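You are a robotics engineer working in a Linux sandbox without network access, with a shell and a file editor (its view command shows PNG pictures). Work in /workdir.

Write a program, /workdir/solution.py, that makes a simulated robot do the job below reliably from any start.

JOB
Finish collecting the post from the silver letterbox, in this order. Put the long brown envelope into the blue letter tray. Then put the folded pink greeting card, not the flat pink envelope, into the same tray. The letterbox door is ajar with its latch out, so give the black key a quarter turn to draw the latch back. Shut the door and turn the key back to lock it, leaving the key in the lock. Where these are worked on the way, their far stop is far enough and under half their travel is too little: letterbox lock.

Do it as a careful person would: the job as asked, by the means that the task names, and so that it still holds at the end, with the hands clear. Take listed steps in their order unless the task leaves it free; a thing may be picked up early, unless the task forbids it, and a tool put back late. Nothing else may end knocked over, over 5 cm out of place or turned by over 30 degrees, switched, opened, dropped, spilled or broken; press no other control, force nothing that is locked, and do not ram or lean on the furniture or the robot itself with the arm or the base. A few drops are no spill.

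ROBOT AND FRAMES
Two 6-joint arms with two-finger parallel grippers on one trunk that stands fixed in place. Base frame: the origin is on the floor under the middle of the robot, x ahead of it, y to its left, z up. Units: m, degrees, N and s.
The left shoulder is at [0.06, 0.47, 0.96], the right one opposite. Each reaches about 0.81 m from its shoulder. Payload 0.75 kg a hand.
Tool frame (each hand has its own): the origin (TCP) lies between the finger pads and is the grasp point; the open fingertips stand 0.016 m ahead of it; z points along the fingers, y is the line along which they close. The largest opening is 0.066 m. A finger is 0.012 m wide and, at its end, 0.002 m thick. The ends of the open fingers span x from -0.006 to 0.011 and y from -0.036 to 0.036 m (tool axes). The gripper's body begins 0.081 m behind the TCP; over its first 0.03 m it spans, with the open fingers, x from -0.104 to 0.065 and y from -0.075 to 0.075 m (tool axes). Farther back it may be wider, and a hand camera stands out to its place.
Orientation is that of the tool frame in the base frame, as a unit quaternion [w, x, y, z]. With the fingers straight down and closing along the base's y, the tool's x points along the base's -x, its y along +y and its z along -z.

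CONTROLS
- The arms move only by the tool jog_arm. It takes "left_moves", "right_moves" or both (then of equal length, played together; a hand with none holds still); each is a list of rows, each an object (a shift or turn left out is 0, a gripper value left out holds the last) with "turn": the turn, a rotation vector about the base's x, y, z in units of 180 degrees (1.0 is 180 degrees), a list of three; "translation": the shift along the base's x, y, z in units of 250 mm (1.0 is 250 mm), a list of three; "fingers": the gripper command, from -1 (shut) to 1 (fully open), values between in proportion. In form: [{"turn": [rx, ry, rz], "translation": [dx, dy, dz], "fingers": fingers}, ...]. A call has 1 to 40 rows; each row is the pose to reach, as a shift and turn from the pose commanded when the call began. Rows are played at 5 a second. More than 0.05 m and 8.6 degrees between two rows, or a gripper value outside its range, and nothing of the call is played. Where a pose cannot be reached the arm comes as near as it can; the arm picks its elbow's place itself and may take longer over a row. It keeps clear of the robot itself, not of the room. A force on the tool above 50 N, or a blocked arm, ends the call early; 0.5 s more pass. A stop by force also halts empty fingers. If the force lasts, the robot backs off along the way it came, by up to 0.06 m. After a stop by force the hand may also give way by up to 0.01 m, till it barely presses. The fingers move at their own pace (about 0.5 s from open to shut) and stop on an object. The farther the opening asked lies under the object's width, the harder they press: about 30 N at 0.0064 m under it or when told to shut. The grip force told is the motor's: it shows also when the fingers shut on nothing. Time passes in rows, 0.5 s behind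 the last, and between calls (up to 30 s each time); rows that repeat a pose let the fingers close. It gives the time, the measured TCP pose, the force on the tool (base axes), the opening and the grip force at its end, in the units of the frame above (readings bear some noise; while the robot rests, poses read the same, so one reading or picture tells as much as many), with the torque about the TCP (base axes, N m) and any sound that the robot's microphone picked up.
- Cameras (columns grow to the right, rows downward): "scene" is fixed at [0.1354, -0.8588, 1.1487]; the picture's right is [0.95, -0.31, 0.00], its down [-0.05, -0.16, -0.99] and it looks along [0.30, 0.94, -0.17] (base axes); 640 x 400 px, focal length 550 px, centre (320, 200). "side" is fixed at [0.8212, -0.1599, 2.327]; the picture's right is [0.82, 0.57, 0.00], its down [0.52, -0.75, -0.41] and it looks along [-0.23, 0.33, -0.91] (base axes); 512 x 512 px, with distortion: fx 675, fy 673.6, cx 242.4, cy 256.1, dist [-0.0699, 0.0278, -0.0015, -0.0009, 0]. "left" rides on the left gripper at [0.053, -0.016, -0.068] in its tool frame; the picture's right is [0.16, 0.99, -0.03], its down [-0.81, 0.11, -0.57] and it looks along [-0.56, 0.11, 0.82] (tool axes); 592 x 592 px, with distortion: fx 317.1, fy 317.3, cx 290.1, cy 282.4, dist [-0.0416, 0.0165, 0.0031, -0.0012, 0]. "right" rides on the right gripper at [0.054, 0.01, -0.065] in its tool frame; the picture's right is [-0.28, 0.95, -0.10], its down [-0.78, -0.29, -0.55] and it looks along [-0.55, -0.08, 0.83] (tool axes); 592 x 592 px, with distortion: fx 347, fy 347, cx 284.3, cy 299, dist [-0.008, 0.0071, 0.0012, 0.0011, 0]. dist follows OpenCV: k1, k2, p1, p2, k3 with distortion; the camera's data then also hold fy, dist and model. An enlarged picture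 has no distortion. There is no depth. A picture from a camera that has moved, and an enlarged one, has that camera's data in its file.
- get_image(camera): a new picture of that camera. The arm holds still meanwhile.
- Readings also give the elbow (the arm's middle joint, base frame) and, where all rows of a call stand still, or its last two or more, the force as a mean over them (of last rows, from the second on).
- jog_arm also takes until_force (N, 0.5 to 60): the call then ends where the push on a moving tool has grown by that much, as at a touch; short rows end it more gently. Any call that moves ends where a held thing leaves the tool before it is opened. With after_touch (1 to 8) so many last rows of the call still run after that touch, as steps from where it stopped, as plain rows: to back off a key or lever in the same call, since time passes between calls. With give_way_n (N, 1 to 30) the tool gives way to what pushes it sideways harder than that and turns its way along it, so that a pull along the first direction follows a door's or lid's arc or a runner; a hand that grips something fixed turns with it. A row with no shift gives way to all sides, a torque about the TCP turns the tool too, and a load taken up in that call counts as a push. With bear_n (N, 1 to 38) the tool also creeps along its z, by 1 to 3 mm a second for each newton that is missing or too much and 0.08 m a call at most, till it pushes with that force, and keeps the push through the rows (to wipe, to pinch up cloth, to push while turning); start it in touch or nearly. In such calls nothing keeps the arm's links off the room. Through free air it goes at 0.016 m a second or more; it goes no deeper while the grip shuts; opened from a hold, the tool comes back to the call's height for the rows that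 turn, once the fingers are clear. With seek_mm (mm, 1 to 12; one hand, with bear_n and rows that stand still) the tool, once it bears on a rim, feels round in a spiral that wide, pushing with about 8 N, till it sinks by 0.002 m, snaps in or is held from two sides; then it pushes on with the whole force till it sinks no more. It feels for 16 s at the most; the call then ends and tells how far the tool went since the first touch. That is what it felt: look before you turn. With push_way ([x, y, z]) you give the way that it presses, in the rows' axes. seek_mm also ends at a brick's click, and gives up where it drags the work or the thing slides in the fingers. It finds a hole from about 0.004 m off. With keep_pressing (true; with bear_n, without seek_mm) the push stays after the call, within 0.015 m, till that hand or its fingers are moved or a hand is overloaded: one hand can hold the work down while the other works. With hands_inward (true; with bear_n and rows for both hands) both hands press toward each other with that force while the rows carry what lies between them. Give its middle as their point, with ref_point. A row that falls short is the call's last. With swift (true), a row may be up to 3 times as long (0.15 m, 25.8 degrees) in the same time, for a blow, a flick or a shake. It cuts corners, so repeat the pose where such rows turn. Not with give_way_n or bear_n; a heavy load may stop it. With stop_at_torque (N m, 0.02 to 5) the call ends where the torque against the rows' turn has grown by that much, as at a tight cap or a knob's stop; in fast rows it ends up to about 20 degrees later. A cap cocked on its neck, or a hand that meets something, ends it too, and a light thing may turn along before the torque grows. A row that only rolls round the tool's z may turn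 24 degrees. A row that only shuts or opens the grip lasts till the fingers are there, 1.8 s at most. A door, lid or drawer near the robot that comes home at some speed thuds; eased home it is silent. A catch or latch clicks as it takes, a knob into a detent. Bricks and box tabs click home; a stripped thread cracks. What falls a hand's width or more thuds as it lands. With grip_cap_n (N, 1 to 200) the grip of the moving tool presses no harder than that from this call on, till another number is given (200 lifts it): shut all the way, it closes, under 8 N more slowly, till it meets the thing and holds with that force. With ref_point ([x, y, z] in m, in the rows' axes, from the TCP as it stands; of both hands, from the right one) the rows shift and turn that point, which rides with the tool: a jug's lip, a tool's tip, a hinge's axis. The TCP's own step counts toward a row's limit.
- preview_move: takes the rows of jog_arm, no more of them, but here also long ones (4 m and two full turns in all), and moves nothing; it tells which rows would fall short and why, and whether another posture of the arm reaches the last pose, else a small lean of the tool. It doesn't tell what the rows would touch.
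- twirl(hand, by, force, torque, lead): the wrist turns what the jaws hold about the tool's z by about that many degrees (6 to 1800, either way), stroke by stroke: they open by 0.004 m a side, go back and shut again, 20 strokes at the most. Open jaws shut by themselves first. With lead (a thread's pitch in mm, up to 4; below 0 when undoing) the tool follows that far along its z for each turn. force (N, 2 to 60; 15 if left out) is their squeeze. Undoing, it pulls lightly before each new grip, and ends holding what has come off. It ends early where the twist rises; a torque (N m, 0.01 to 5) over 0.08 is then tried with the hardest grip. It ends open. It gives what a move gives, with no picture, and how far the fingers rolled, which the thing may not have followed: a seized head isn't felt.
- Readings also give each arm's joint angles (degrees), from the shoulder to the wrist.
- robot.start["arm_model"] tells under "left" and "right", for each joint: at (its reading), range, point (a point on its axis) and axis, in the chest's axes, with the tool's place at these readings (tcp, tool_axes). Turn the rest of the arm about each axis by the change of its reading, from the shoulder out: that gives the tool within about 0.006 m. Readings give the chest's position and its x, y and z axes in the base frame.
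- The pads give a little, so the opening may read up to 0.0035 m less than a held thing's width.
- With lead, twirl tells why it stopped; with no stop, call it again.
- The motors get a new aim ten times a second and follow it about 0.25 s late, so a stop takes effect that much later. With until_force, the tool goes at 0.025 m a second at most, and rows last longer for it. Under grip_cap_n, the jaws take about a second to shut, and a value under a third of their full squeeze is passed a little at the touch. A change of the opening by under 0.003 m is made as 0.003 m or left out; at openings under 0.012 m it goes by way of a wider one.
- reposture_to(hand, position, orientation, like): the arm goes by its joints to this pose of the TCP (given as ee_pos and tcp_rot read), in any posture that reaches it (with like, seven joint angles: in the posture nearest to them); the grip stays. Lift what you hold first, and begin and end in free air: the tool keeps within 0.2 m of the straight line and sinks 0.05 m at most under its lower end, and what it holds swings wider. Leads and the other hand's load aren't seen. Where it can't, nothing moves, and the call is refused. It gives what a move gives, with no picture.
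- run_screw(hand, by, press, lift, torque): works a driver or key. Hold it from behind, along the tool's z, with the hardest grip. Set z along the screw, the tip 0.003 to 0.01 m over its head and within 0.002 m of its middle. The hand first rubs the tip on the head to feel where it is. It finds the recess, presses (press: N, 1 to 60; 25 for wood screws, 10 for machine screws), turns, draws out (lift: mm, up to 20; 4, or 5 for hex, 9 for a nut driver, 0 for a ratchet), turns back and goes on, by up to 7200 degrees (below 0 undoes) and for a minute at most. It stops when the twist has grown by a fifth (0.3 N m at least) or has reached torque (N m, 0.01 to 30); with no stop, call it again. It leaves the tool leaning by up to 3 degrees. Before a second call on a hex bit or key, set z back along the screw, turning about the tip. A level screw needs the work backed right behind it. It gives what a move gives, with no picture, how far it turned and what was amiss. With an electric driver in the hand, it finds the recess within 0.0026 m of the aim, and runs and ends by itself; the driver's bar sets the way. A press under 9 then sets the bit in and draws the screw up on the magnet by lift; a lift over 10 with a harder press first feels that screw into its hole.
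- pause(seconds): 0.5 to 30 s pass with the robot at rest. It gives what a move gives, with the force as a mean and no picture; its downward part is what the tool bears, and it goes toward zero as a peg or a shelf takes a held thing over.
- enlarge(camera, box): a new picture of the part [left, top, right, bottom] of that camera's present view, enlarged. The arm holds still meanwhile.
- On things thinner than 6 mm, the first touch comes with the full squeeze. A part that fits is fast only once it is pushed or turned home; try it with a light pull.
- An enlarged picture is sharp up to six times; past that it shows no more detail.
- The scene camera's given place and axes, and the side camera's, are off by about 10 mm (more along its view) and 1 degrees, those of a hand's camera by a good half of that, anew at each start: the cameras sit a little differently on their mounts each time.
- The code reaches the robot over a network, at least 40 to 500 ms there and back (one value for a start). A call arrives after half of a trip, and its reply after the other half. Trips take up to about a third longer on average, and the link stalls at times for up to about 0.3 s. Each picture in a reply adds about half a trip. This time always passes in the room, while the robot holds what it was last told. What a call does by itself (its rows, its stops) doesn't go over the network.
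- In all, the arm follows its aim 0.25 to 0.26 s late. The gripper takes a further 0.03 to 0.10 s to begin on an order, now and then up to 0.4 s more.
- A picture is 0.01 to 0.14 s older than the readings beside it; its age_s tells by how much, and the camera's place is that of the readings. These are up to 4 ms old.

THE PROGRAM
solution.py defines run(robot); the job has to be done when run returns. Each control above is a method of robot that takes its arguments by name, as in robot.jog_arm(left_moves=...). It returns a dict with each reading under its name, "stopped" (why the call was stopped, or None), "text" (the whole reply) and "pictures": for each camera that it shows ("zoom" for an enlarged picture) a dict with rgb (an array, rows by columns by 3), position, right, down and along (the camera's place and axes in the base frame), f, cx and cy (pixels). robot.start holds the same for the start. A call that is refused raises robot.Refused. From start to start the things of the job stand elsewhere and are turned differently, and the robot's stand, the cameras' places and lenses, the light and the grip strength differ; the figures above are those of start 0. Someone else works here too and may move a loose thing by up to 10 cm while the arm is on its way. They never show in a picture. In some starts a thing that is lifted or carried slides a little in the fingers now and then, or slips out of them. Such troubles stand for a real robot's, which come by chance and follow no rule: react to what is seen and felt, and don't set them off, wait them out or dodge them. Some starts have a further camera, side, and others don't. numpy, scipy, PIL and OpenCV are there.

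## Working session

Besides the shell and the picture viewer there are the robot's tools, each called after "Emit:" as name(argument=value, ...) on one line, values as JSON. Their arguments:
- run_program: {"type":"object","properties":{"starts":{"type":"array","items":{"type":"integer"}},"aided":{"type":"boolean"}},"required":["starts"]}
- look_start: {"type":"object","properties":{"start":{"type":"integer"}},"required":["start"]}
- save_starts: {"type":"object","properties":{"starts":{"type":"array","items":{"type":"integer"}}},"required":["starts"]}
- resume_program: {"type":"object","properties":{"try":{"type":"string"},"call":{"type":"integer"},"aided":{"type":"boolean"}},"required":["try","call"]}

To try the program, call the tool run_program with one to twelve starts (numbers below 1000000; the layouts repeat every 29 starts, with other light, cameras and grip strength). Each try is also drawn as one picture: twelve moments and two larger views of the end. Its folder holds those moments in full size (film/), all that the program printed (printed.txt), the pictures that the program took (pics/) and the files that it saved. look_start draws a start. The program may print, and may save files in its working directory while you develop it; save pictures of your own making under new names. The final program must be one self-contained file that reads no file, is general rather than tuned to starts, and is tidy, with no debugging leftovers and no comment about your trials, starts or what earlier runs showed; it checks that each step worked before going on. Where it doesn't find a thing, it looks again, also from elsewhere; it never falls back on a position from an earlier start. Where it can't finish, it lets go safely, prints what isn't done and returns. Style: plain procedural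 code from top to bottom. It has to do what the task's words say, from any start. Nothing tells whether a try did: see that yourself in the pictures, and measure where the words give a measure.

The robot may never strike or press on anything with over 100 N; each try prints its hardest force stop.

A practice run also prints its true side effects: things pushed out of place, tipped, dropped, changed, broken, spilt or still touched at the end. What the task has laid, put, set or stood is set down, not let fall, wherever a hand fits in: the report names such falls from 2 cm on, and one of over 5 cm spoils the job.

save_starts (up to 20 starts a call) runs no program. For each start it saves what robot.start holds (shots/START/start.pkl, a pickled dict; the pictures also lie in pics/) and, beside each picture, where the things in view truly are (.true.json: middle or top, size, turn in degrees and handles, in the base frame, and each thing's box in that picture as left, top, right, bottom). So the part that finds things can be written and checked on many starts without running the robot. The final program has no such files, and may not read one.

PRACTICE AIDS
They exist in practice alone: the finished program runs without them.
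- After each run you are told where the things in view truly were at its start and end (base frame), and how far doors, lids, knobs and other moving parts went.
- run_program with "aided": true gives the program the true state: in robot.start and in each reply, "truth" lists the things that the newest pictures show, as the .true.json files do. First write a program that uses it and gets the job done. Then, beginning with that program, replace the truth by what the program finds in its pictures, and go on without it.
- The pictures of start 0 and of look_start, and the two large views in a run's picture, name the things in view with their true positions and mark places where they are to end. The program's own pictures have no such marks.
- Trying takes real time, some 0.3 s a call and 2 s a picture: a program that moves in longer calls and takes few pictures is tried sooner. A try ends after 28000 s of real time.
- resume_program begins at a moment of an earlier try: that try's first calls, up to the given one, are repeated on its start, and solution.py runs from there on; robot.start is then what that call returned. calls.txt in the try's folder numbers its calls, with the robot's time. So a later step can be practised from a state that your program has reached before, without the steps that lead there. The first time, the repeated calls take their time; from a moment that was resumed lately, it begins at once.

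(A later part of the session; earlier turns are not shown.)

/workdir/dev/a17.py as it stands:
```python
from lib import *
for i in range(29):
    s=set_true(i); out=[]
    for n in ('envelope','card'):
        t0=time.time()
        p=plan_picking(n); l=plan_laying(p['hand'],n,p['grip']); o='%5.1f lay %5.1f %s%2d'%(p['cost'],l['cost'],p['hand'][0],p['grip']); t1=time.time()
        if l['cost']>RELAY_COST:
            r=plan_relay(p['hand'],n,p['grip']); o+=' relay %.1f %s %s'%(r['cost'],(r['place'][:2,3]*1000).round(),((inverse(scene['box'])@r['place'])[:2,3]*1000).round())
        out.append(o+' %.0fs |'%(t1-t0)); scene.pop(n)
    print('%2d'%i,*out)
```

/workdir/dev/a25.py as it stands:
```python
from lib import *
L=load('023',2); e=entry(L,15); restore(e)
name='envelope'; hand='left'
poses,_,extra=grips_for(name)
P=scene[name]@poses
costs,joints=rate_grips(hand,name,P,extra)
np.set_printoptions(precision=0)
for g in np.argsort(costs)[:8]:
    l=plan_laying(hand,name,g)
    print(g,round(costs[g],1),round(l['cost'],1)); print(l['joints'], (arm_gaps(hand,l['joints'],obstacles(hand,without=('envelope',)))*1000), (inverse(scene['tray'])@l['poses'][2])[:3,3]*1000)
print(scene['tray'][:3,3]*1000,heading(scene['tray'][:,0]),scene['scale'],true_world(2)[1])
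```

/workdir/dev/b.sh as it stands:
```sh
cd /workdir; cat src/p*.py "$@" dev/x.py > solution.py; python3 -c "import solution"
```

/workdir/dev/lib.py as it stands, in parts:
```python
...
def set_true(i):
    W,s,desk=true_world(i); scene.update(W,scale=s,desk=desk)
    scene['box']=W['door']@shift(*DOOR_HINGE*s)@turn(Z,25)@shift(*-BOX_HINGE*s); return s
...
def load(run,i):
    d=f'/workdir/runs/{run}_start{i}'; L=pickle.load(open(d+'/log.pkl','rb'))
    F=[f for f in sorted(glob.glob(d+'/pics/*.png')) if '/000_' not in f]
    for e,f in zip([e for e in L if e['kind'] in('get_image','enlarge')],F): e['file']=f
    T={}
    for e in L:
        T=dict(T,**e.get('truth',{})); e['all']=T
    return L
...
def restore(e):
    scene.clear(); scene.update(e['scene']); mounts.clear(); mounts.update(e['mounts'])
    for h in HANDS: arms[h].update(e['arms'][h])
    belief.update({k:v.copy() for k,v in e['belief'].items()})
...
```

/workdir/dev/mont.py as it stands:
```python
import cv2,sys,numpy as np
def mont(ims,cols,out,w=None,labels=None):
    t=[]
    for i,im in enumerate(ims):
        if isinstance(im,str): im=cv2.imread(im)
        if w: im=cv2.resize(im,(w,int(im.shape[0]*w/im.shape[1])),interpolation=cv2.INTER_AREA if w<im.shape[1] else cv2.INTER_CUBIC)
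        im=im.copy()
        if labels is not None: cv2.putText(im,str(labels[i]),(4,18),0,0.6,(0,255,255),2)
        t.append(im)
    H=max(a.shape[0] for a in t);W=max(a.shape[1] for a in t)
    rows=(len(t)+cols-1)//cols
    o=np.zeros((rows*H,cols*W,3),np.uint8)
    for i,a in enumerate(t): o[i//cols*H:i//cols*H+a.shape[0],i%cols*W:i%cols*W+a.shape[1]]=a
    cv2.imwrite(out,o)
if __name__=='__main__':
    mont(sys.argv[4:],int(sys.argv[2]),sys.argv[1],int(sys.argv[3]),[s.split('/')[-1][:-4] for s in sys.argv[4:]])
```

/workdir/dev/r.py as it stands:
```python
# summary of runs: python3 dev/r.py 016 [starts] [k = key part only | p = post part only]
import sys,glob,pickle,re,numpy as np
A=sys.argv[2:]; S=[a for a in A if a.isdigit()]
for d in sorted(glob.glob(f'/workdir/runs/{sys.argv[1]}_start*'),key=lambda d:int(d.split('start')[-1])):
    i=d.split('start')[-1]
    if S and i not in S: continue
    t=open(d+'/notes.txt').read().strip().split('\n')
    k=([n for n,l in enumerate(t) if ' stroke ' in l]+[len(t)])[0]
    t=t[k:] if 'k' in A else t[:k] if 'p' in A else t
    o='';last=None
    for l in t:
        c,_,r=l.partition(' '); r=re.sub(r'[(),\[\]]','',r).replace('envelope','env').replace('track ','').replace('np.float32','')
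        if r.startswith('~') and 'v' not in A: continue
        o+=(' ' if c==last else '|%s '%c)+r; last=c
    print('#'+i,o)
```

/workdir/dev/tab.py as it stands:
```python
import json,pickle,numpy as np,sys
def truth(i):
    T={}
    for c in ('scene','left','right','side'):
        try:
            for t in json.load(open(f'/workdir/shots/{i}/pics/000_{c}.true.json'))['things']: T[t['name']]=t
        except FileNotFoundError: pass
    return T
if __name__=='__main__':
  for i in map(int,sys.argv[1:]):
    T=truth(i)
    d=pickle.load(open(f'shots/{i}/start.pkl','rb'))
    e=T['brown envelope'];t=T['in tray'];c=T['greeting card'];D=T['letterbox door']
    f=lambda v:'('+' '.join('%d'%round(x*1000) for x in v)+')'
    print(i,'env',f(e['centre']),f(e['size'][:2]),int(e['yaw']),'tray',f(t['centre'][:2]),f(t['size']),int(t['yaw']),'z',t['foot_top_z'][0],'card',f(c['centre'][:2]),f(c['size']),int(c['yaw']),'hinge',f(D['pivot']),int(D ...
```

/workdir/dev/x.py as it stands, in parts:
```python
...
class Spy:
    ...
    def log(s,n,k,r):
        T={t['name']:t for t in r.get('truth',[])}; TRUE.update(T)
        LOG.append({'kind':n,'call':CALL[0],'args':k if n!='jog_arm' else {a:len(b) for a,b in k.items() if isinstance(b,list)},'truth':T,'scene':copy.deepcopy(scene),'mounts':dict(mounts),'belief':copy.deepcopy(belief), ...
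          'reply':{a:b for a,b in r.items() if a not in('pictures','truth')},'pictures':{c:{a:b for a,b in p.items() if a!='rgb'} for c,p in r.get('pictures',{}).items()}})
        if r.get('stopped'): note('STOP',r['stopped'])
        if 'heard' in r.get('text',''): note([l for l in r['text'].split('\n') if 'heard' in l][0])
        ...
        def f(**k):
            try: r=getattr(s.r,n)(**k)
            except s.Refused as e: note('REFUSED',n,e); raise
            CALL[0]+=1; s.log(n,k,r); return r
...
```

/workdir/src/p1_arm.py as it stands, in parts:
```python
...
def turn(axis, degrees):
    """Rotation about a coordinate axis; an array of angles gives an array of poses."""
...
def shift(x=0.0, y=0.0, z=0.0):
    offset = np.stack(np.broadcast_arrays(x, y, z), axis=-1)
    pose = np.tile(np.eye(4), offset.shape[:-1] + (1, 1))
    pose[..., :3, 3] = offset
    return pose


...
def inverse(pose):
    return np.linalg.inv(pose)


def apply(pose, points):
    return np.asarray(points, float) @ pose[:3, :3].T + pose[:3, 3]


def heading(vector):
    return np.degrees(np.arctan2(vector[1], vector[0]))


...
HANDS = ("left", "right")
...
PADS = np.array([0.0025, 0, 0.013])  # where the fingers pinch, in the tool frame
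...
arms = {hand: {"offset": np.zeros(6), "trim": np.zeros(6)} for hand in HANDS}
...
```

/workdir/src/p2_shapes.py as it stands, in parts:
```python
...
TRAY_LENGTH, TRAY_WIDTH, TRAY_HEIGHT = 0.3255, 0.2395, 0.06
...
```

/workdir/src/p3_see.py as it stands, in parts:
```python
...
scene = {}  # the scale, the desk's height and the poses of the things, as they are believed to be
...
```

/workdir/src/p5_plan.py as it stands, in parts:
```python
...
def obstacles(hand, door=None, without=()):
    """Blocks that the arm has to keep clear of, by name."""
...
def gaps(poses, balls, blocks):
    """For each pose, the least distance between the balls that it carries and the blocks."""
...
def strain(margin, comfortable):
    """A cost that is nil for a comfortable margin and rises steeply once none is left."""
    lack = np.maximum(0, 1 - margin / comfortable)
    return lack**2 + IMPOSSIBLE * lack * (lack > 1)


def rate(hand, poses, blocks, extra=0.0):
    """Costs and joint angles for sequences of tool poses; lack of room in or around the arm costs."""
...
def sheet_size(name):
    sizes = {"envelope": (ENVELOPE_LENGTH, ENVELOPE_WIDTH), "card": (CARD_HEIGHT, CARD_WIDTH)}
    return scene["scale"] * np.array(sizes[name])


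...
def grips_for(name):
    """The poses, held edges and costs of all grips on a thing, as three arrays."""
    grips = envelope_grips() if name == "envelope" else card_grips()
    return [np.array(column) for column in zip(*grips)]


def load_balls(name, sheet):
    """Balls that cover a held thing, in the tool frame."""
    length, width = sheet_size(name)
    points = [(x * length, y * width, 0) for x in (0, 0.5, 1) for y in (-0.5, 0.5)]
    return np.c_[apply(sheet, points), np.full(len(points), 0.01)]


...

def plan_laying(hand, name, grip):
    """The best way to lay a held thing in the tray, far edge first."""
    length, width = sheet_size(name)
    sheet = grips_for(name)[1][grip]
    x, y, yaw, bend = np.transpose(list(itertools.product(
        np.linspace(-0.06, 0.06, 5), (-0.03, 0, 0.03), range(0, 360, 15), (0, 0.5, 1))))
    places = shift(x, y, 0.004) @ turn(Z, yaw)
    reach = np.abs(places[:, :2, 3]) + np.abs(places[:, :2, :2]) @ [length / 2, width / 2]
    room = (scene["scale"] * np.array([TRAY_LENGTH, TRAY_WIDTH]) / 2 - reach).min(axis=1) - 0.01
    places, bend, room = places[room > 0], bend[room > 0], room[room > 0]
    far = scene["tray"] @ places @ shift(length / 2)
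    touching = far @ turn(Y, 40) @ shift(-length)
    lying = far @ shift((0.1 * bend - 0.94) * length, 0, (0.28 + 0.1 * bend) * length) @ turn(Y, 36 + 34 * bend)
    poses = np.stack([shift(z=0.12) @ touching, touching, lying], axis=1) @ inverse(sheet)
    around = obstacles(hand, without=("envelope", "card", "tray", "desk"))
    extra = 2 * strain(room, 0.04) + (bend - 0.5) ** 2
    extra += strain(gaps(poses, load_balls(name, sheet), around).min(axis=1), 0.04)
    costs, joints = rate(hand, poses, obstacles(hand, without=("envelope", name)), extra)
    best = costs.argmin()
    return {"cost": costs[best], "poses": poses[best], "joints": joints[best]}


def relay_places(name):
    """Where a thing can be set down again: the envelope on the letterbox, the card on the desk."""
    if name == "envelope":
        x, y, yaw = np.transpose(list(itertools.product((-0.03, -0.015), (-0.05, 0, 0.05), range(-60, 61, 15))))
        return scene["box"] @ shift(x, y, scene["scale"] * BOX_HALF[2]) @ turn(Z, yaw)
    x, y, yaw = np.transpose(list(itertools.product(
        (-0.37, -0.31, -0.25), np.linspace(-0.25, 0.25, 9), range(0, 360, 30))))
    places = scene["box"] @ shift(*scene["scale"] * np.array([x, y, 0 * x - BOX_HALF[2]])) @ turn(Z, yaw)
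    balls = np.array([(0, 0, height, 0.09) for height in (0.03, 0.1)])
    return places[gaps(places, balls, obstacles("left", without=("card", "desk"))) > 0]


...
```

View /workdir/runs/019_start2/film.png

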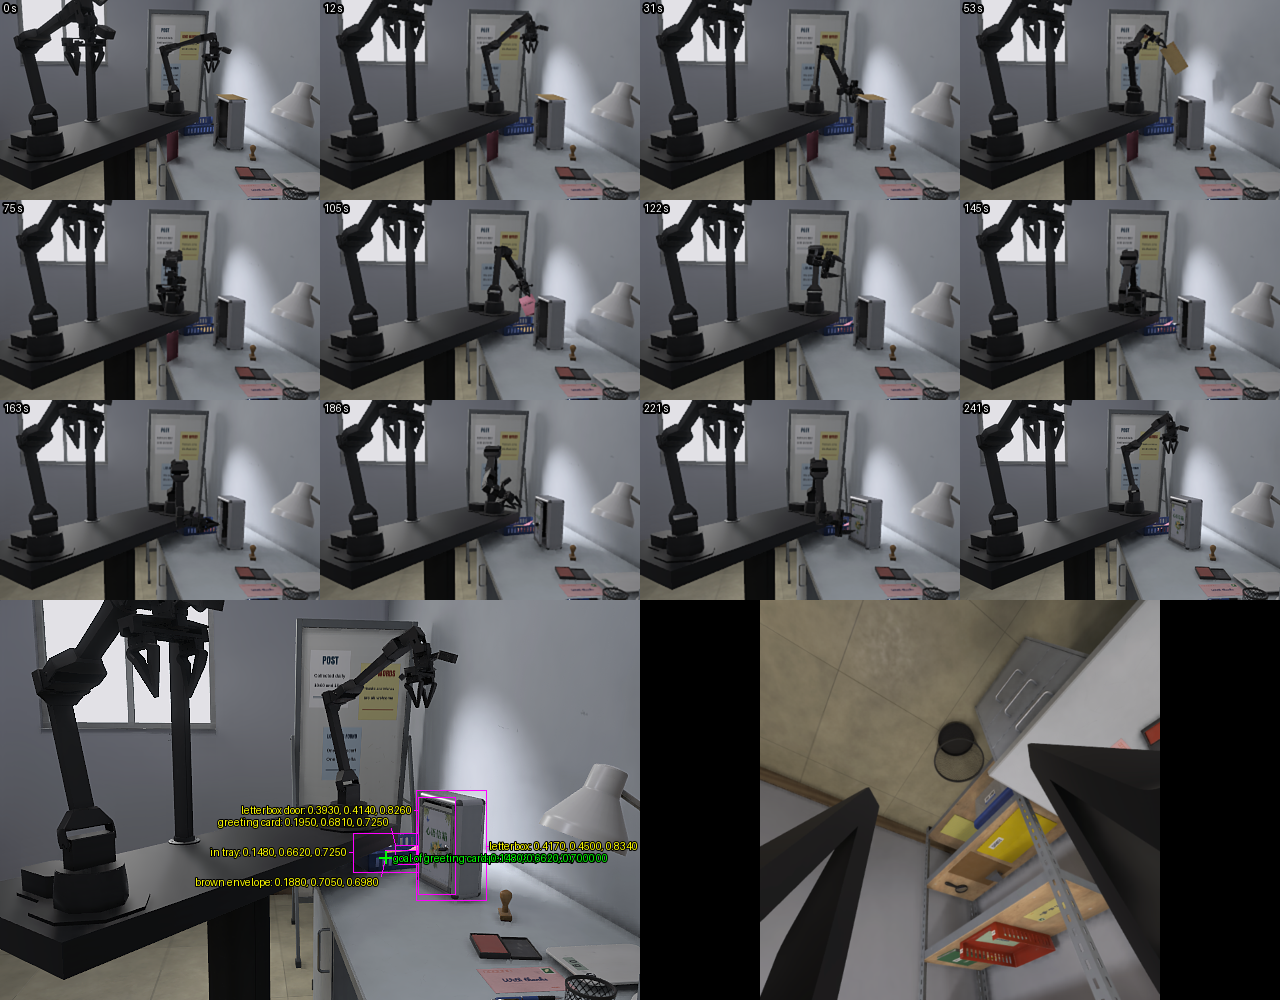

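```bash
cd /workdir && cat > dev/a26.py <<'E'
# heights at release
from lib import *
import os,re
for d in sorted(glob.glob('/workdir/runs/0*_start*')):
    run,i=re.findall(r'(\d+)_start(\d+)',d)[0]
    if run not in sys.argv[1:] or not os.path.exists(d+'/log.pkl'): continue
    L=[e for e in load(run,int(i)) if e['kind']!='note']
    for a,b,c in zip(L,L[1:],L[2:]):
        if b['kind']=='get_image' and c['kind']=='jog_arm' and a['kind']=='jog_arm':
            h=b['args']['camera']
            if h in HANDS and a['reply'][h+'_grip_width']<0.002 and c['reply'][h+'_grip_width']>0.02:
                restore(b); T=b['all']; desk=T['in tray']['centre'][2]-T['in tray']['size'][2]/2
                n='brown envelope' if 'envelope' in scene else 'greeting card'
                t=T[n]; pad=apply(arms[h]['pose'],PADS)
                print(run,i,n[:5],'pad h %.0f'%((pad[2]-desk)*1000),'desk err %.0f'%((scene['desk']-desk)*1000),'pitch %.0f'%np.degrees(-np.arcsin(arms[h]['pose'][2,2])),'centre h %.0f'%((t['centre'][2]-desk)*1000),'tilt',t.get('tilt'),'size',np.array(t['size'])*1000)
E
python3 dev/a26.py 019 023
```

```text
019 1 brown pad h 85 desk err 7 pitch 55 centre h 12 tilt 11 size [238. 124.   1.]
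019 1 greet pad h 77 desk err 8 pitch 58 centre h 48 tilt 91 size [109.  58. 153.]
019 17 brown pad h 71 desk err 2 pitch 44 centre h 17 tilt 10 size [241. 126.   1.]
019 2 brown pad h 79 desk err 4 pitch 65 centre h 10 tilt 10 size [221. 115.   1.]
019 2 greet pad h 64 desk err 4 pitch 70 centre h 44 tilt 109 size [101.  54. 142.]
019 22 brown pad h 71 desk err 2 pitch 23 centre h 12 tilt 10 size [242. 127.   1.]
019 22 greet pad h 70 desk err 1 pitch 52 centre h 47 tilt 91 size [111.  59. 156.]
019 4 brown pad h 77 desk err 3 pitch 65 centre h 11 tilt 10 size [223. 116.   1.]
023 0 brown pad h 78 desk err 3 pitch 65 centre h 10 tilt 10 size [221. 115.   1.]
023 0 greet pad h 65 desk err 3 pitch 59 centre h 44 tilt 87 size [101.  54. 142.]
023 1 brown pad h 89 desk err 6 pitch 42 centre h 15 tilt 15 size [238. 124.   1.]
023 1 greet pad h 76 desk err 5 pitch 58 centre h 48 tilt 91 size [109.  58. 153.]
023 17 brown pad h 86 desk err 4 pitch 55 centre h 12 tilt 10 size [241. 126.   1.]
023 17 greet pad h 75 desk err 3 pitch 36 centre h 49 tilt 91 size [111.  59. 155.]
023 7 brown pad h 73 desk err 1 pitch 55 centre h 12 tilt 14 size [212. 110.   1.]
023 7 greet pad h 62 desk err 1 pitch 53 centre h 44 tilt 90 size [ 97.  52. 136.]
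023 75 brown pad h 88 desk err 4 pitch 55 centre h 13 tilt 12 size [241. 126.   1.]
023 75 greet pad h 76 desk err 2 pitch 36 centre h 50 tilt 91 size [111.  59. 155.]
```

```bash
cd /workdir && python3 dev/r.py 023 0 p; cat dev/j.py; python3 dev/j.py 023 0 26 36 "brown envelope"; ls runs/023_start0/pics | grep png | tr '\n' ' '
```

```text
#0 |5 mount 1.0|10 mount 1.0|12 chi3 chi5 chi4 chi3 chi1 chi3 chi5 chi1 chi1 chi5 chi4 chi4 chi2 chi4 chi7 chi2 chi203 survey 1.014 0.682 pick env left 19 1.8|14 env 0.99 0.99 -9 0 1 0 0 0 chi2|16 env 0.99 0.99 -1 2 0 0 0 0 chi1|24 holds 1972 lay 1.3|27 tray 0.91 0.89 14 -10 -11 0 0 0 chi21|29 tray 0.92 0.67 -8 2 7 0 0 -1 chi6|34 pick card left 36 1.0|36 card 0.87 0.87 -1 5 2 1 0 -1 chi3|38 card 0.85 0.85 1 4 0 1 0 0 chi2|46 holds 2590 lay 0.9|49 tray 1.0 1.0 3 2 7 -1 1 0 chi8|51 tray 0.14 0.12 26 64 -56 0 1 -8 look tray 0.5 -5 2 1 0 0 -1
# joints per call: python3 dev/j.py run start from to [thing]
from lib import *
np.set_printoptions(precision=0)
L=load(*sys.argv[1:3]); C=[e for e in L if e['kind']!='note']
for e,nx in zip(C,C[1:]+C[-1:]):
    if int(sys.argv[3])<=e['call']<=int(sys.argv[4]) and e['kind'] in('jog_arm','reposture_to'):
        h=e['args'].get('hand') or list(e['args'])[0].split('_')[0]; take_readings(e['reply']); a=arms[h]
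        t=[{k:e['all'][n][k] for k in ('centre','yaw','tilt','now') if k in e['all'][n]} for n in e['all'] for w in sys.argv[5:] if n.endswith(w)]
        print(e['call'],e['kind'][:3],h[0],e['args'].get(h+'_moves'),a['joints'],'aim',nx['arms'][h].get('aim'),a['pose'][:3,3]*1000,a['opening'],*[list(x.values()) for x in t])
26 jog l 27 [ 11. -61.  81.  33. 112.  73.] aim [ 11. -60.  81.  33. 112.  73.] [  28.  566. 1315.] 0.0 [[0.102, 0.609, 1.245], 21.0, 45]
28 jog l 29 [  3. -13. 142.  72.  40.  -7.] aim [  2. -12. 141.  73.  40.  -8.] [372. 606. 949.] 0.0 [[0.439, 0.654, 0.877], 27.0, 46]
30 jog l 22 [ 10.  18. 136.  57.  26.   6.] aim [ 10.  18. 135.  56.  26.   8.] [362. 594. 775.] 0.0 [[0.407, 0.643, 0.698], 38.0, 10]
32 jog l 3 [ 10.  18. 136.  56.  25.   7.] aim [ 10.  17. 136.  57.  25.   6.] [363. 594. 774.] 0.0299 [[0.442, 0.678, 0.691], 34.0, 0]
33 jog l 19 [  2. -12. 141.  71.  41.  -6.] aim [  2. -14. 141.  71.  41.  -6.] [374. 605. 950.] 0.0299 [[0.442, 0.678, 0.691], 34.0, 0]
35 jog l 27 [-51.  17.  93.   6.  50. -14.] aim [-51.  18.  93.   6.  50. -14.] [386.  98. 936.] 0.066 [[0.442, 0.678, 0.691], 34.0, 0]
000_left.png 000_right.png 000_scene.png 000_side.png 003_left.png 006_left.png 010_right.png 012_right.png 013_scene.png 014_side.png 017_left.png 019_left.png 022_left.png 024_left.png 026_left.png 029_left.png 034_left.png 037_left.png 040_left.png 044_left.png 047_left.png 049_left.png 051_left.png 054_left.png 056_left.png 059_left.png 063_left.png 066_left.png 068_left.png 072_left.png 075_left.png 079_left.png 103_left.png 106_left.png 109_left.png 125_left.png 128_left.png 131_left.png 150_left.png 152_left.png 
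```

```bash
cd /workdir && python3 - <<'E'
import re
p='src/p5_plan.py'; s=open(p).read()
a=s.index('def plan_laying'); b=s.index('def relay_places')
s=s[:a]+'''def plan_laying(hand, name, grip):
    """The best way to lay a held thing in the tray, far edge first."""
    length, width = sheet_size(name)
    sheet = grips_for(name)[1][grip]
    x, y, yaw, bend, back = np.transpose(list(itertools.product(
        np.linspace(-0.06, 0.06, 5), (-0.03, 0, 0.03), range(0, 360, 15), (0, 0.5, 1), (0, 0.1))))
    places = shift(x, y, 0.004) @ turn(Z, yaw)
    reach = np.abs(places[:, :2, 3]) + np.abs(places[:, :2, :2]) @ [length / 2, width / 2]
    room = (scene["scale"] * np.array([TRAY_LENGTH, TRAY_WIDTH]) / 2 - reach).min(axis=1) - 0.01
    places, bend, back, room = (each[room > 0] for each in (places, bend, back, room))
    far = scene["tray"] @ places @ shift(length / 2)
    sloping = turn(Y, 40) @ shift(-length)
    lying = shift((0.1 * bend - 0.94) * length, 0, 0.012 + (0.19 + 0.1 * bend) * length) @ turn(Y, 36 + 34 * bend)
    poses = np.stack([far @ shift(-back, 0, 0.12) @ sloping, far @ sloping, far @ lying], axis=1) @ inverse(sheet)
    around = obstacles(hand, without=("envelope", "card", "tray", "desk"))
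    descent = np.linspace(poses[:, 0], poses[:, 1], 4, axis=1)
    extra = 2 * strain(room, 0.04) + (bend - 0.4) ** 2 + 3 * back
    extra += strain(gaps(descent, load_balls(name, sheet), around).min(axis=1), 0.04)
    costs, joints = rate(hand, poses, obstacles(hand, without=("envelope", name)), extra)
    best = costs.argmin()
    return {"cost": costs[best], "poses": poses[best], "joints": joints[best]}


'''+s[b:]
open(p,'w').write(s)
E
python3 dev/a25.py | head -12; python3 dev/a17.py
```

```text
19 0.4 4.1
[[  83.   35.   71.  -18.  122. -100.]
 [  83.   31.  106.  -15.   92.  -91.]
 [  83.   25.  122.  -18.   55.  -79.]] [117.  73.  41.] [57. 50. 78.]
18 0.4 4.2
[[ 82.  35.  71. -18. 122.  80.]
 [ 82.  31. 106. -15.  93.  89.]
 [ 82.  25. 122. -19.  55. 100.]] [89. 74. 49.] [60. 46. 79.]
17 0.5 106.1
[[ 133.  -31.  153.  -46.   84. -143.]
 [ 133.    2.  162.  -59.   57. -108.]
 [ 131.   19.  162.  -73.   37.  -88.]] [  6. -29. -39.] [-75.  41.  68.]
 0   1.8 lay   1.3 l19 0s |   1.0 lay   0.9 l36 0s |
 1   2.9 lay   1.2 l22 0s |   3.1 lay 214.6 r 6 relay 3.1 [324. -68.] [-334.   67.] 1s |
 2   4.6 lay   4.2 l18 relay inf [390. 477.] [-30.  50.] 1s |   1.0 lay   1.0 l31 1s |
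 3   0.9 lay   0.5 l18 0s |   0.2 lay   0.1 l30 0s |
 4   0.7 lay   0.4 l19 0s |   3.0 lay 249.5 r31 relay 3.0 [329. -27.] [-314.  -63.] 1s |
 5   0.7 lay   0.3 l18 0s |   3.0 lay 259.0 r31 relay 3.0 [284. -58.] [-372.  -63.] 1s |
 6   4.1 lay   3.4 r26 relay inf [ 458. -482.] [-30.   0.] 0s |   0.6 lay   0.6 r 6 0s |
 7   0.5 lay   0.2 l19 0s |   0.9 lay   0.0 l 0 1s |
 8   0.7 lay   0.6 l21 0s |   3.0 lay 262.8 r 6 relay 3.0 [315.  -5.] [-303.    0.] 1s |
 9   0.5 lay   0.2 l19 0s |   3.0 lay 268.6 r 7 relay 3.0 [315.   3.] [-301.    0.] 1s |
10   2.4 lay   2.0 l19 0s |   0.7 lay   0.6 l37 1s |
11   1.5 lay   1.1 l18 0s |   0.5 lay   0.4 l13 1s |
12   0.5 lay   0.2 l19 0s |   3.2 lay 270.0 r31 relay 3.1 [369.   7.] [-241.    0.] 1s |
13   0.5 lay   0.2 l19 0s |   3.0 lay 250.0 r30 relay 3.0 [311.  13.] [-315.    0.] 1s |
14   0.4 lay   0.1 l18 0s |   0.5 lay   0.0 l 0 1s |
15   1.0 lay   0.6 l19 0s |   3.2 lay 269.8 r 6 relay 3.2 [310. -29.] [-302.   -0.] 2s |
16   2.5 lay   2.0 l19 0s |   0.7 lay   0.7 l31 1s |
17   0.5 lay   0.4 l20 0s |   1.5 lay   0.0 l 4 1s |
18   0.6 lay   0.5 l20 0s |   0.6 lay   0.1 l19 1s |
19   0.5 lay   0.2 l19 0s |   2.0 lay   0.4 l44 1s |
20   3.4 lay   2.3 l13 0s |   1.4 lay   1.4 l 6 1s |
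21   1.3 lay   1.2 l21 0s |   3.0 lay 267.7 r 7 relay 3.0 [276.  20.] [-356.   60.] 1s |
22   2.8 lay   2.2 r24 0s |   0.1 lay   0.1 r30 0s |
23   0.6 lay   0.5 l20 0s |   0.6 lay   0.0 l42 1s |
24   0.8 lay   0.6 l21 0s |   3.1 lay 264.4 r 6 relay 3.1 [293. -32.] [-363.   61.] 1s |
25   1.1 lay   0.5 l19 0s |   3.0 lay 270.3 r31 relay 3.0 [293. -21.] [-360.  122.] 1s |
26   1.0 lay   0.6 l20 0s |   3.5 lay   2.8 r37 1s |
27   2.6 lay   2.0 l16 0s |   1.4 lay   1.4 l 7 0s |
28  17.1 lay 363.3 r32 relay 12.2 [ 604. -206.] [-30.  50.] 0s |   2.5 lay   0.0 l 4 1s |
```

```bash
cd /workdir && python3 - <<'E'
p='src/p5_plan.py'; s=open(p).read()
s=s.replace('''    sloping = turn(Y, 40) @ shift(-length)
''','''    hanging = shift(-back, 0, 0.12) @ turn(Y, 40 + 200 * back) @ shift(-length)
''').replace('[far @ shift(-back, 0, 0.12) @ sloping, far @ sloping, far @ lying]','[far @ hanging, far @ turn(Y, 40) @ shift(-length), far @ lying]')
open(p,'w').write(s)
E
python3 dev/a25.py | head -8; cat > dev/a27.py <<'E'
from lib import *
np.set_printoptions(precision=0)
for i in range(29):
    s=set_true(i); B=inverse(scene['box']); f=lambda P:'%5.0f %5.0f %4.0f |'%(*(P[:2,3]*1000/s),heading(P[:,0]))
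    print('%2d %.2f'%(i,s),'box %4.0f %4.0f %3.0f |'%(*(scene['box'][:2,3]*1000),heading(scene['box'][:,0])),'robot',f(B),'tray',f(B@scene['tray']),'card',f(B@scene['card']))
E
python3 dev/a27.py
```

```text
19 0.4 2.6
[[ 64.  12.  91. -10. 109. -83.]
 [ 64.  33. 103.  -6.  96. -83.]
 [ 64.  39. 103.  -8.  77. -79.]] [118.  96.  43.] [ 85. -16.  67.]
18 0.4 2.6
[[ 63.  12.  90. -10. 109.  96.]
 [ 63.  33. 103.  -7.  96.  96.]
 [ 63.  39. 103.  -9.  77. 101.]] [117.  99.  63.] [ 86. -21.  68.]
 0 1.00 box  577  360  46 | robot  -660   160  -46 | tray    88   322   -9 | card  -272  -161   80 |
 1 1.08 box  649 -169  -6 | robot  -615    96    6 | tray  -201   355  -24 | card  -237  -160    9 |
 2 1.00 box  446  459  41 | robot  -635   -49  -41 | tray   -89   348   12 | card  -377  -200 -117 |
 3 1.08 box  379  613  49 | robot  -659  -105  -49 | tray    -8   359  -10 | card  -266  -313  -72 |
 4 1.01 box  641   44   1 | robot  -634   -27   -1 | tray   -76   368   46 | card  -163  -257   88 |
 5 1.00 box  652   23   3 | robot  -650     9   -3 | tray  -241   335  113 | card  -162  -213  143 |
 6 1.02 box  477 -505 -51 | robot  -679   -49   51 | tray  -186   373    9 | card  -350    16 -102 |
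 7 0.96 box  611   67   5 | robot  -638   -10   -5 | tray  -162   345 -163 | card  -240   -79 -100 |
 8 0.98 box  618   -1   1 | robot  -632     9   -1 | tray  -186   336    1 | card  -253  -341 -111 |
 9 0.97 box  616    4   0 | robot  -635    -2   -0 | tray  -202   311 -172 | card  -221  -163  -17 |
10 0.96 box  493  427  41 | robot  -677    -4  -41 | tray  -112   400   28 | card  -338   -14 -118 |
11 1.00 box  463  477  44 | robot  -664   -22  -44 | tray  -108   373  -75 | card  -297   -57 -127 |
12 0.96 box  609  -18  -6 | robot  -631   -48    6 | tray   -97   338 -178 | card   -74  -250  117 |
13 1.02 box  626   17   1 | robot  -616    -9   -1 | tray  -166   380   76 | card  -378  -241 -129 |
14 1.01 box  615   78   5 | robot  -615   -26   -5 | tray  -134   311 -116 | card  -320   -90 -108 |
15 0.97 box  611  -51  -4 | robot  -629     8    4 | tray   -26   344  -69 | card  -215  -320  -67 |
16 1.00 box  473  430  43 | robot  -640     5  -43 | tray   -62   366   66 | card  -244  -204  -73 |
17 1.10 box  643  134   5 | robot  -596   -68   -5 | tray     6   279  162 | card  -296  -176 -107 |
18 1.08 box  640   27  -5 | robot  -586   -79    5 | tray  -216   312   -1 | card  -241  -173  122 |
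19 1.00 box  623   43   4 | robot  -624     4   -4 | tray   -75   339  180 | card  -214  -167   94 |
20 1.02 box  470  472  46 | robot  -655    12  -46 | tray   -70   327  169 | card  -226  -143  -68 |
21 0.96 box  626  -68  -5 | robot  -654    19    5 | tray  -132   377  -52 | card  -240  -145   11 |
22 1.10 box  669 -427  -6 | robot  -646   320    6 | tray  -135   341 -131 | card  -193  -361    5 |
23 1.12 box  657  124   1 | robot  -589   -97   -1 | tray  -205   228  -85 | card  -311  -280   91 |
24 0.98 box  654 -104  -2 | robot  -670    86    2 | tray  -143   392   -3 | card  -337  -198  112 |
25 0.97 box  663 -108   5 | robot  -667   175   -5 | tray   -51   339  113 | card  -226  -164   91 |
26 0.99 box  624 -161  -3 | robot  -641   126    3 | tray  -129   328   91 | card  -252   -76   44 |
27 0.99 box  460  473  44 | robot  -666   -25  -44 | tray  -109   335  -55 | card  -138  -212   50 |
28 1.09 box  590 -263 -45 | robot  -551  -214   45 | tray  -265   350  -49 | card  -264   -82  -49 |
```

```bash
cd /workdir && sh dev/b.sh
```

```text
(no output)
```

Emit:
run_program(starts=[118,119,122,126,127,136,144,1013,1020,2045], aided=true)

```text
start 118: the program ran to its end; ended at 324 s after 156 calls; force stops 0; side effects: none; picture: runs/024_start118/film.png
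truly, at the start (base frame, m): brown envelope middle [0.435, 0.487, 0.975], turned -48.0 degrees; in tray middle [0.148, 0.662, 0.725], turned 143.0 degrees; greeting card middle [0.309, 0.054, 0.765], turned -91.0 degrees; letterbox lock middle [0.408, 0.354, 0.831], turned to 0.0 degrees (shut 0.0, open 90.0); letterbox door middle [0.383, 0.413, 0.826], turned to 25.0 degrees (shut 0.0, open 112.0); letterbox middle [0.446, 0.459, 0.834], turned -48.0 degrees; black key middle [0.391, 0.357, 0.831], turned 17.0 degrees
truly, at the end (base frame, m): brown envelope middle [0.106, 0.657, 0.698], turned -126.0 degrees; in tray middle [0.148, 0.662, 0.725], turned 143.0 degrees; greeting card middle [0.212, 0.688, 0.725], turned -122.0 degrees; letterbox lock middle [0.467, 0.392, 0.831], turned to 3.7 degrees (shut 0.0, open 90.0); letterbox door middle [0.417, 0.433, 0.826], turned to 0.2 degrees (shut 0.0, open 112.0); letterbox middle [0.447, 0.463, 0.834], turned -45.0 degrees; black key middle [0.451, 0.387, 0.831], turned 44.0 degrees
truly, parts that move: letterbox lock turns from 0 (shut) to 90 (open) degrees: 0 at the start, 0 to 90 on the way, 3.7 at the end; letterbox door turns from 0 (shut) to 112 (open) degrees: 25 at the start, -0 to 25 on the way, 0.2 at the end

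start 119: the program ran to its end; ended at 726 s after 344 calls; force stops 0; side effects: greeting card was dropped, not set down; greeting card was let fall 7 cm into its place; picture: runs/024_start119/film.png
truly, at the start (base frame, m): brown envelope middle [0.361, 0.642, 1.054], turned -41.0 degrees; in tray middle [0.08, 0.86, 0.785], turned 129.0 degrees; greeting card middle [0.459, 0.184, 0.828], turned -38.0 degrees; letterbox lock middle [0.353, 0.496, 0.899], turned to 0.0 degrees (shut 0.0, open 90.0); letterbox door middle [0.318, 0.556, 0.894], turned to 25.0 degrees (shut 0.0, open 112.0); black key middle [0.335, 0.496, 0.899], turned 24.0 degrees; letterbox middle [0.378, 0.614, 0.902], turned -41.0 degrees
truly, at the end (base frame, m): brown envelope middle [0.111, 0.877, 0.756], turned 25.0 degrees; in tray middle [0.08, 0.86, 0.785], turned 129.0 degrees; greeting card middle [0.458, 0.106, 0.78], turned -38.0 degrees; letterbox lock middle [0.453, 0.58, 0.899], turned to 1.7 degrees (shut 0.0, open 90.0); letterbox door middle [0.387, 0.6, 0.894], turned to 0.0 degrees (shut 0.0, open 112.0); black key middle [0.436, 0.561, 0.898], turned 65.0 degrees; letterbox middle [0.404, 0.642, 0.902], turned -23.0 degrees
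truly, parts that move: letterbox lock turns from 0 (shut) to 90 (open) degrees: 0 at the start, 0 to 88.6 on the way, 1.7 at the end; letterbox door turns from 0 (shut) to 112 (open) degrees: 25 at the start, -0 to 25 on the way, 0 at the end; letter scale tare button slides from 0 (shut) to 2 (open) mm: -0 at the start, -0 to -0 on the way, -0 at the end
Not done card

start 122: the program ran to its end; ended at 330 s after 164 calls; force stops 0; side effects: brown envelope was let fall 2 cm into its place; picture: runs/024_start122/film.png
truly, at the start (base frame, m): brown envelope middle [0.506, -0.494, 0.988], turned -141.0 degrees; in tray middle [0.652, -0.117, 0.734], turned 48.0 degrees; greeting card middle [0.263, -0.233, 0.775], turned -168.0 degrees; letterbox lock middle [0.372, -0.462, 0.842], turned to 0.0 degrees (shut 0.0, open 90.0); letterbox door middle [0.433, -0.439, 0.837], turned to 25.0 degrees (shut 0.0, open 112.0); black key middle [0.376, -0.445, 0.842], turned -76.0 degrees; letterbox middle [0.477, -0.505, 0.845], turned -141.0 degrees
truly, at the end (base frame, m): brown envelope middle [0.683, -0.149, 0.707], turned -38.0 degrees; in tray middle [0.651, -0.116, 0.734], turned 48.0 degrees; greeting card middle [0.66, -0.105, 0.735], turned 87.0 degrees; letterbox door middle [0.469, -0.494, 0.837], turned to 0.2 degrees (shut 0.0, open 112.0); black key middle [0.417, -0.526, 0.841], turned -39.0 degrees; letterbox middle [0.502, -0.523, 0.845], turned -131.0 degrees
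truly, parts that move: letterbox lock turns from 0 (shut) to 90 (open) degrees: 0 at the start, 0 to 90 on the way, 0 at the end; letterbox door turns from 0 (shut) to 112 (open) degrees: 25 at the start, -0 to 25 on the way, 0.2 at the end; cabinet door turns from 0 (shut) to 115 (open) degrees: 0 at the start, 0 to 0 on the way, 0 at the end

start 126: the program ran to its end; ended at 454 s after 239 calls; force stops 0; side effects: none; picture: runs/024_start126/film.png
truly, at the start (base frame, m): brown envelope middle [0.483, 0.452, 0.94], turned -50.0 degrees; in tray middle [0.161, 0.649, 0.7], turned 159.0 degrees; greeting card middle [0.267, 0.201, 0.738], turned -93.0 degrees; letterbox lock middle [0.454, 0.326, 0.802], turned to 0.0 degrees (shut 0.0, open 90.0); letterbox door middle [0.431, 0.384, 0.797], turned to 25.0 degrees (shut 0.0, open 112.0); black key middle [0.438, 0.329, 0.801], turned 15.0 degrees; letterbox middle [0.493, 0.426, 0.805], turned -50.0 degrees
truly, at the end (base frame, m): brown envelope middle [0.145, 0.604, 0.674], turned -110.0 degrees; in tray middle [0.161, 0.649, 0.7], turned 159.0 degrees; greeting card middle [0.151, 0.61, 0.7], turned 167.0 degrees; letterbox lock middle [0.547, 0.399, 0.802], turned to 0.1 degrees (shut 0.0, open 90.0); letterbox door middle [0.489, 0.42, 0.797], turned to 0.0 degrees (shut 0.0, open 112.0)
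truly, parts that move: letterbox lock turns from 0 (shut) to 90 (open) degrees: 0 at the start, 0 to 90 on the way, 0.1 at the end; letterbox door turns from 0 (shut) to 112 (open) degrees: 25 at the start, -0 to 25 on the way, 0 at the end

start 127: the program ran to its end; ended at 105 s after 46 calls; force stops 0; side effects: none; picture: runs/024_start127/film.png
truly, at the start (base frame, m): brown envelope middle [0.451, 0.504, 0.971], turned -46.0 degrees; in tray middle [0.126, 0.671, 0.722], turned 59.0 degrees; greeting card middle [0.302, 0.224, 0.762], turned -99.0 degrees; letterbox lock middle [0.429, 0.371, 0.828], turned to 0.0 degrees (shut 0.0, open 90.0); letterbox door middle [0.402, 0.429, 0.823], turned to 25.0 degrees (shut 0.0, open 112.0); black key middle [0.413, 0.373, 0.828], turned 19.0 degrees; letterbox middle [0.463, 0.478, 0.831], turned -46.0 degrees
truly, at the end (base frame, m): brown envelope middle [0.451, 0.504, 0.971], turned -46.0 degrees; in tray middle [0.126, 0.671, 0.722], turned 59.0 degrees; greeting card middle [0.302, 0.224, 0.762], turned -99.0 degrees; letterbox lock middle [0.429, 0.371, 0.828], turned to 0.0 degrees (shut 0.0, open 90.0); letterbox door middle [0.402, 0.429, 0.823], turned to 25.0 degrees (shut 0.0, open 112.0); letterbox middle [0.463, 0.478, 0.831], turned -46.0 degrees; black key middle [0.413, 0.373, 0.828], turned 19.0 degrees
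truly, parts that move: letterbox lock turns from 0 (shut) to 90 (open) degrees: 0 at the start, 0 to 0 on the way, 0 at the end; letterbox door turns from 0 (shut) to 112 (open) degrees: 25 at the start, 25 to 25 on the way, 25 at the end
Not done envelope

start 136: the program ran to its end; ended at 307 s after 137 calls; force stops 0; side effects: none; picture: runs/024_start136/film.png
truly, at the start (base frame, m): brown envelope middle [0.455, 0.5, 0.986], turned -43.0 degrees; in tray middle [0.181, 0.651, 0.732], turned -55.0 degrees; greeting card middle [0.426, 0.215, 0.773], turned -37.0 degrees; letterbox lock middle [0.44, 0.363, 0.84], turned to 0.0 degrees (shut 0.0, open 90.0); letterbox door middle [0.41, 0.421, 0.835], turned to 25.0 degrees (shut 0.0, open 112.0)
truly, at the end (base frame, m): brown envelope middle [0.195, 0.699, 0.705], turned 19.0 degrees; in tray middle [0.181, 0.651, 0.732], turned -55.0 degrees; greeting card middle [0.221, 0.641, 0.733], turned 0.0 degrees; letterbox lock middle [0.494, 0.406, 0.84], turned to 1.5 degrees (shut 0.0, open 90.0); letterbox door middle [0.44, 0.442, 0.835], turned to 0.2 degrees (shut 0.0, open 112.0); letterbox middle [0.468, 0.476, 0.843], turned -40.0 degrees; black key middle [0.478, 0.399, 0.84], turned 48.0 degrees
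truly, parts that move: letterbox lock turns from 0 (shut) to 90 (open) degrees: 0 at the start, 0 to 86.7 on the way, 1.5 at the end; letterbox door turns from 0 (shut) to 112 (open) degrees: 25 at the start, -0 to 25 on the way, 0.2 at the end

start 144: the program ran to its end; ended at 203 s after 85 calls; force stops 0; side effects: none; picture: runs/024_start144/film.png
truly, at the start (base frame, m): brown envelope middle [0.621, -0.247, 1.051], turned -135.0 degrees; in tray middle [0.657, 0.212, 0.779], turned -4.0 degrees; greeting card middle [0.336, -0.13, 0.823], turned -110.0 degrees; letterbox lock middle [0.474, -0.228, 0.894], turned to 0.0 degrees (shut 0.0, open 90.0); letterbox door middle [0.537, -0.197, 0.889], turned to 25.0 degrees (shut 0.0, open 112.0); black key middle [0.476, -0.209, 0.894], turned -70.0 degrees; letterbox middle [0.59, -0.263, 0.898], turned -135.0 degrees
truly, at the end (base frame, m): brown envelope middle [0.656, 0.168, 0.749], turned -103.0 degrees; in tray middle [0.657, 0.212, 0.779], turned -4.0 degrees; greeting card middle [0.639, 0.135, 0.78], turned -11.0 degrees; letterbox lock middle [0.474, -0.228, 0.894], turned to 0.0 degrees (shut 0.0, open 90.0); letterbox door middle [0.537, -0.197, 0.889], turned to 25.0 degrees (shut 0.0, open 112.0)
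truly, parts that move: letterbox lock turns from 0 (shut) to 90 (open) degrees: 0 at the start, 0 to 0 on the way, 0 at the end; letterbox door turns from 0 (shut) to 112 (open) degrees: 25 at the start, 25 to 25 on the way, 25 at the end

start 1013: the program ran to its end; ended at 317 s after 134 calls; force stops 0; side effects: none; picture: runs/024_start1013/film.png
truly, at the start (base frame, m): brown envelope middle [0.448, 0.499, 0.957], turned -46.0 degrees; in tray middle [0.153, 0.638, 0.71], turned 79.0 degrees; greeting card middle [0.493, 0.233, 0.75], turned 78.0 degrees; letterbox lock middle [0.426, 0.368, 0.815], turned to 0.0 degrees (shut 0.0, open 90.0); letterbox door middle [0.4, 0.425, 0.81], turned to 25.0 degrees (shut 0.0, open 112.0); black key middle [0.41, 0.37, 0.815], turned 19.0 degrees; letterbox middle [0.46, 0.473, 0.818], turned -46.0 degrees
truly, at the end (base frame, m): brown envelope middle [0.111, 0.678, 0.684], turned 169.0 degrees; in tray middle [0.153, 0.638, 0.71], turned 79.0 degrees; greeting card middle [0.074, 0.632, 0.711], turned -33.0 degrees; letterbox lock middle [0.484, 0.401, 0.815], turned to 0.1 degrees (shut 0.0, open 90.0); letterbox door middle [0.434, 0.44, 0.81], turned to 0.2 degrees (shut 0.0, open 112.0); letterbox middle [0.463, 0.471, 0.818], turned -43.0 degrees
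truly, parts that move: letterbox lock turns from 0 (shut) to 90 (open) degrees: 0 at the start, 0 to 88.8 on the way, 0.1 at the end; letterbox door turns from 0 (shut) to 112 (open) degrees: 25 at the start, -0 to 25 on the way, 0.2 at the end; letter scale tare button slides from 0 (shut) to 2 (open) mm: -0 at the start, -0 to -0 on the way, -0 at the end

start 1020: the program ran to its end; ended at 284 s after 126 calls; force stops 0; side effects: none; picture: runs/024_start1020/film.png
truly, at the start (base frame, m): brown envelope middle [0.66, 0.052, 0.965], turned -87.0 degrees; in tray middle [0.394, 0.347, 0.715], turned -154.0 degrees; greeting card middle [0.489, -0.204, 0.755], turned 130.0 degrees; letterbox lock middle [0.556, -0.035, 0.821], turned to 0.0 degrees (shut 0.0, open 90.0); letterbox door middle [0.574, 0.027, 0.816], turned to 25.0 degrees (shut 0.0, open 112.0); black key middle [0.545, -0.022, 0.821], turned -22.0 degrees
truly, at the end (base frame, m): brown envelope middle [0.401, 0.309, 0.688], turned -84.0 degrees; in tray middle [0.394, 0.347, 0.715], turned -154.0 degrees; greeting card middle [0.404, 0.288, 0.716], turned -1.0 degrees; letterbox lock middle [0.629, -0.044, 0.82], turned to 7.7 degrees (shut 0.0, open 90.0); letterbox door middle [0.612, 0.018, 0.816], turned to 0.2 degrees (shut 0.0, open 112.0)
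truly, parts that move: letterbox lock turns from 0 (shut) to 90 (open) degrees: 0 at the start, 0 to 89.3 on the way, 7.7 at the end; letterbox door turns from 0 (shut) to 112 (open) degrees: 25 at the start, -0 to 25 on the way, 0.2 at the end

start 2045: the program ran to its end; ended at 333 s after 144 calls; force stops 0; side effects: none; picture: runs/024_start2045/film.png
truly, at the start (base frame, m): brown envelope middle [0.622, -0.025, 0.935], turned -94.0 degrees; in tray middle [0.609, 0.285, 0.692], turned 17.0 degrees; greeting card middle [0.394, -0.35, 0.731], turned -87.0 degrees; letterbox lock middle [0.512, -0.096, 0.795], turned to 0.0 degrees (shut 0.0, open 90.0); letterbox door middle [0.536, -0.038, 0.79], turned to 25.0 degrees (shut 0.0, open 112.0); black key middle [0.502, -0.082, 0.795], turned -29.0 degrees; kitchen roll middle [0.693, -0.263, 0.762], turned -46.0 degrees; letterbox middle [0.611, -0.051, 0.798], turned -94.0 degrees; ink pad middle [0.504, -0.446, 0.669], turned -37.0 degrees
truly, at the end (base frame, m): brown envelope middle [0.626, 0.249, 0.666], turned -73.0 degrees; in tray middle [0.609, 0.285, 0.692], turned 17.0 degrees; greeting card middle [0.635, 0.255, 0.692], turned -144.0 degrees; letterbox lock middle [0.578, -0.112, 0.795], turned to 4.0 degrees (shut 0.0, open 90.0); letterbox door middle [0.571, -0.05, 0.79], turned to 0.2 degrees (shut 0.0, open 112.0)
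truly, parts that move: letterbox lock turns from 0 (shut) to 90 (open) degrees: 0 at the start, 0 to 86.2 on the way, 4 at the end; letterbox door turns from 0 (shut) to 112 (open) degrees: 25 at the start, -0 to 25 on the way, 0.2 at the end; letter scale tare button slides from 0 (shut) to 2 (open) mm: -0 at the start, -0 to -0 on the way, -0 at the end
```

```bash
cd /workdir && python3 dev/r.py 024 127; python3 dev/r.py 024 119 p;  python3 dev/r.py 024 144 k
```

```text
#127 |5 mount 0.96|10 mount 0.91|32 chi1 chi16 chi7 chi4 chi22 chi92 chi14 chi25 chi71 chi66 chi15 chi11 chi42 chi13 chi26 chi6 chi9 chi16 chi8 chi5 chi14 chi5 survey 1.03 0.694 pick env left 20 4.7|35 env 0.96 0.96 -9 -47 1 -1 0 -2 chi72 look env 0.99 -8 -47 0 -1 0 -2 chi2 pick env left 42 107.1|38 chi1 chi1 pick env left 20 4.7|40 env 0.96 0.96 -10 -46 0 -1 0 -2 chi58 look env 0.99 -10 -46 0 -1 0 -2 chi1 pick env left 42 106.9|43 chi1 chi1 stroke left -12 -12 6 0 144 103.1 ajar 25.0|45 door 0.94 14 -38 -27 -2 2 -2 chi23 BOX 25.0 4.7 L0.0 D25.0 stroke left 0 10 0 6 124 104.3 ajar 25.0
#119 |5 mount 0.95|10 mount 1.0|18 chi3 chi3 chi1 chi5 chi3 chi6 chi1 chi2 chi6 chi8 chi7 chi2 survey 1.081 0.749 pick env left 18 0.9|21 env 0.98 0.98 -3 2 2 0 1 0 chi2|23 env 0.99 0.82 -2 1 1 0 0 0 chi1|31 holds 1652 lay 0.5|33 tray 0.82 0.82 5 6 -9 0 0 0 chi7|35 tray 0.06 0.04 0 -7 -4 0 0 4 look tray 0.12 12 -19 4 0 0 103|40 pick card left 30 0.2|43 card 0.93 0.93 -6 1 3 1 1 0 chi7|45 card 0.93 0.93 -3 3 0 1 1 0 chi5|52 STOP stopped in row 7 left hand: the held thing left the tool; the commanded pose is now the measured one ASTRAY -34.  31.  57.  -0.  91. 153. -34.  29.  55.  -0.  93. 148.|54 pick card left 30 0.2|56 card 0.0 0.0 28 -7 38 2 0 -8 look card 0.12 48 -26 15 -2 3 -126|79 pick card left 30 0.2|82 card 0.01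 0.01 27 -4 22 2 0 -6 look card 0.11 48 -26 12 -2 3 -126|105 pick card left 30 0.2|108 card 0.0 0.0 27 -5 18 2 0 -5 look card 0.11 50 -26 13 -2 3 -126
#144 |77 stroke right 6 6 6 0 144 0.3 ajar 25.0|81 door 0.26 -13 -18 48 0 -6 -2 door 0.25 -10 -18 43 1 -6 -1 door 0.26 -12 -18 47 0 -6 -1 door 0.0 -61 14 0 0 0 -24|83 door 0.29 -21 -36 24 6 -11 4 door 0.29 -29 -41 34 6 -11 2 door 0.29 -27 -40 32 6 -11 2 door 0.0 60 83 -222 -3 7 -1
```

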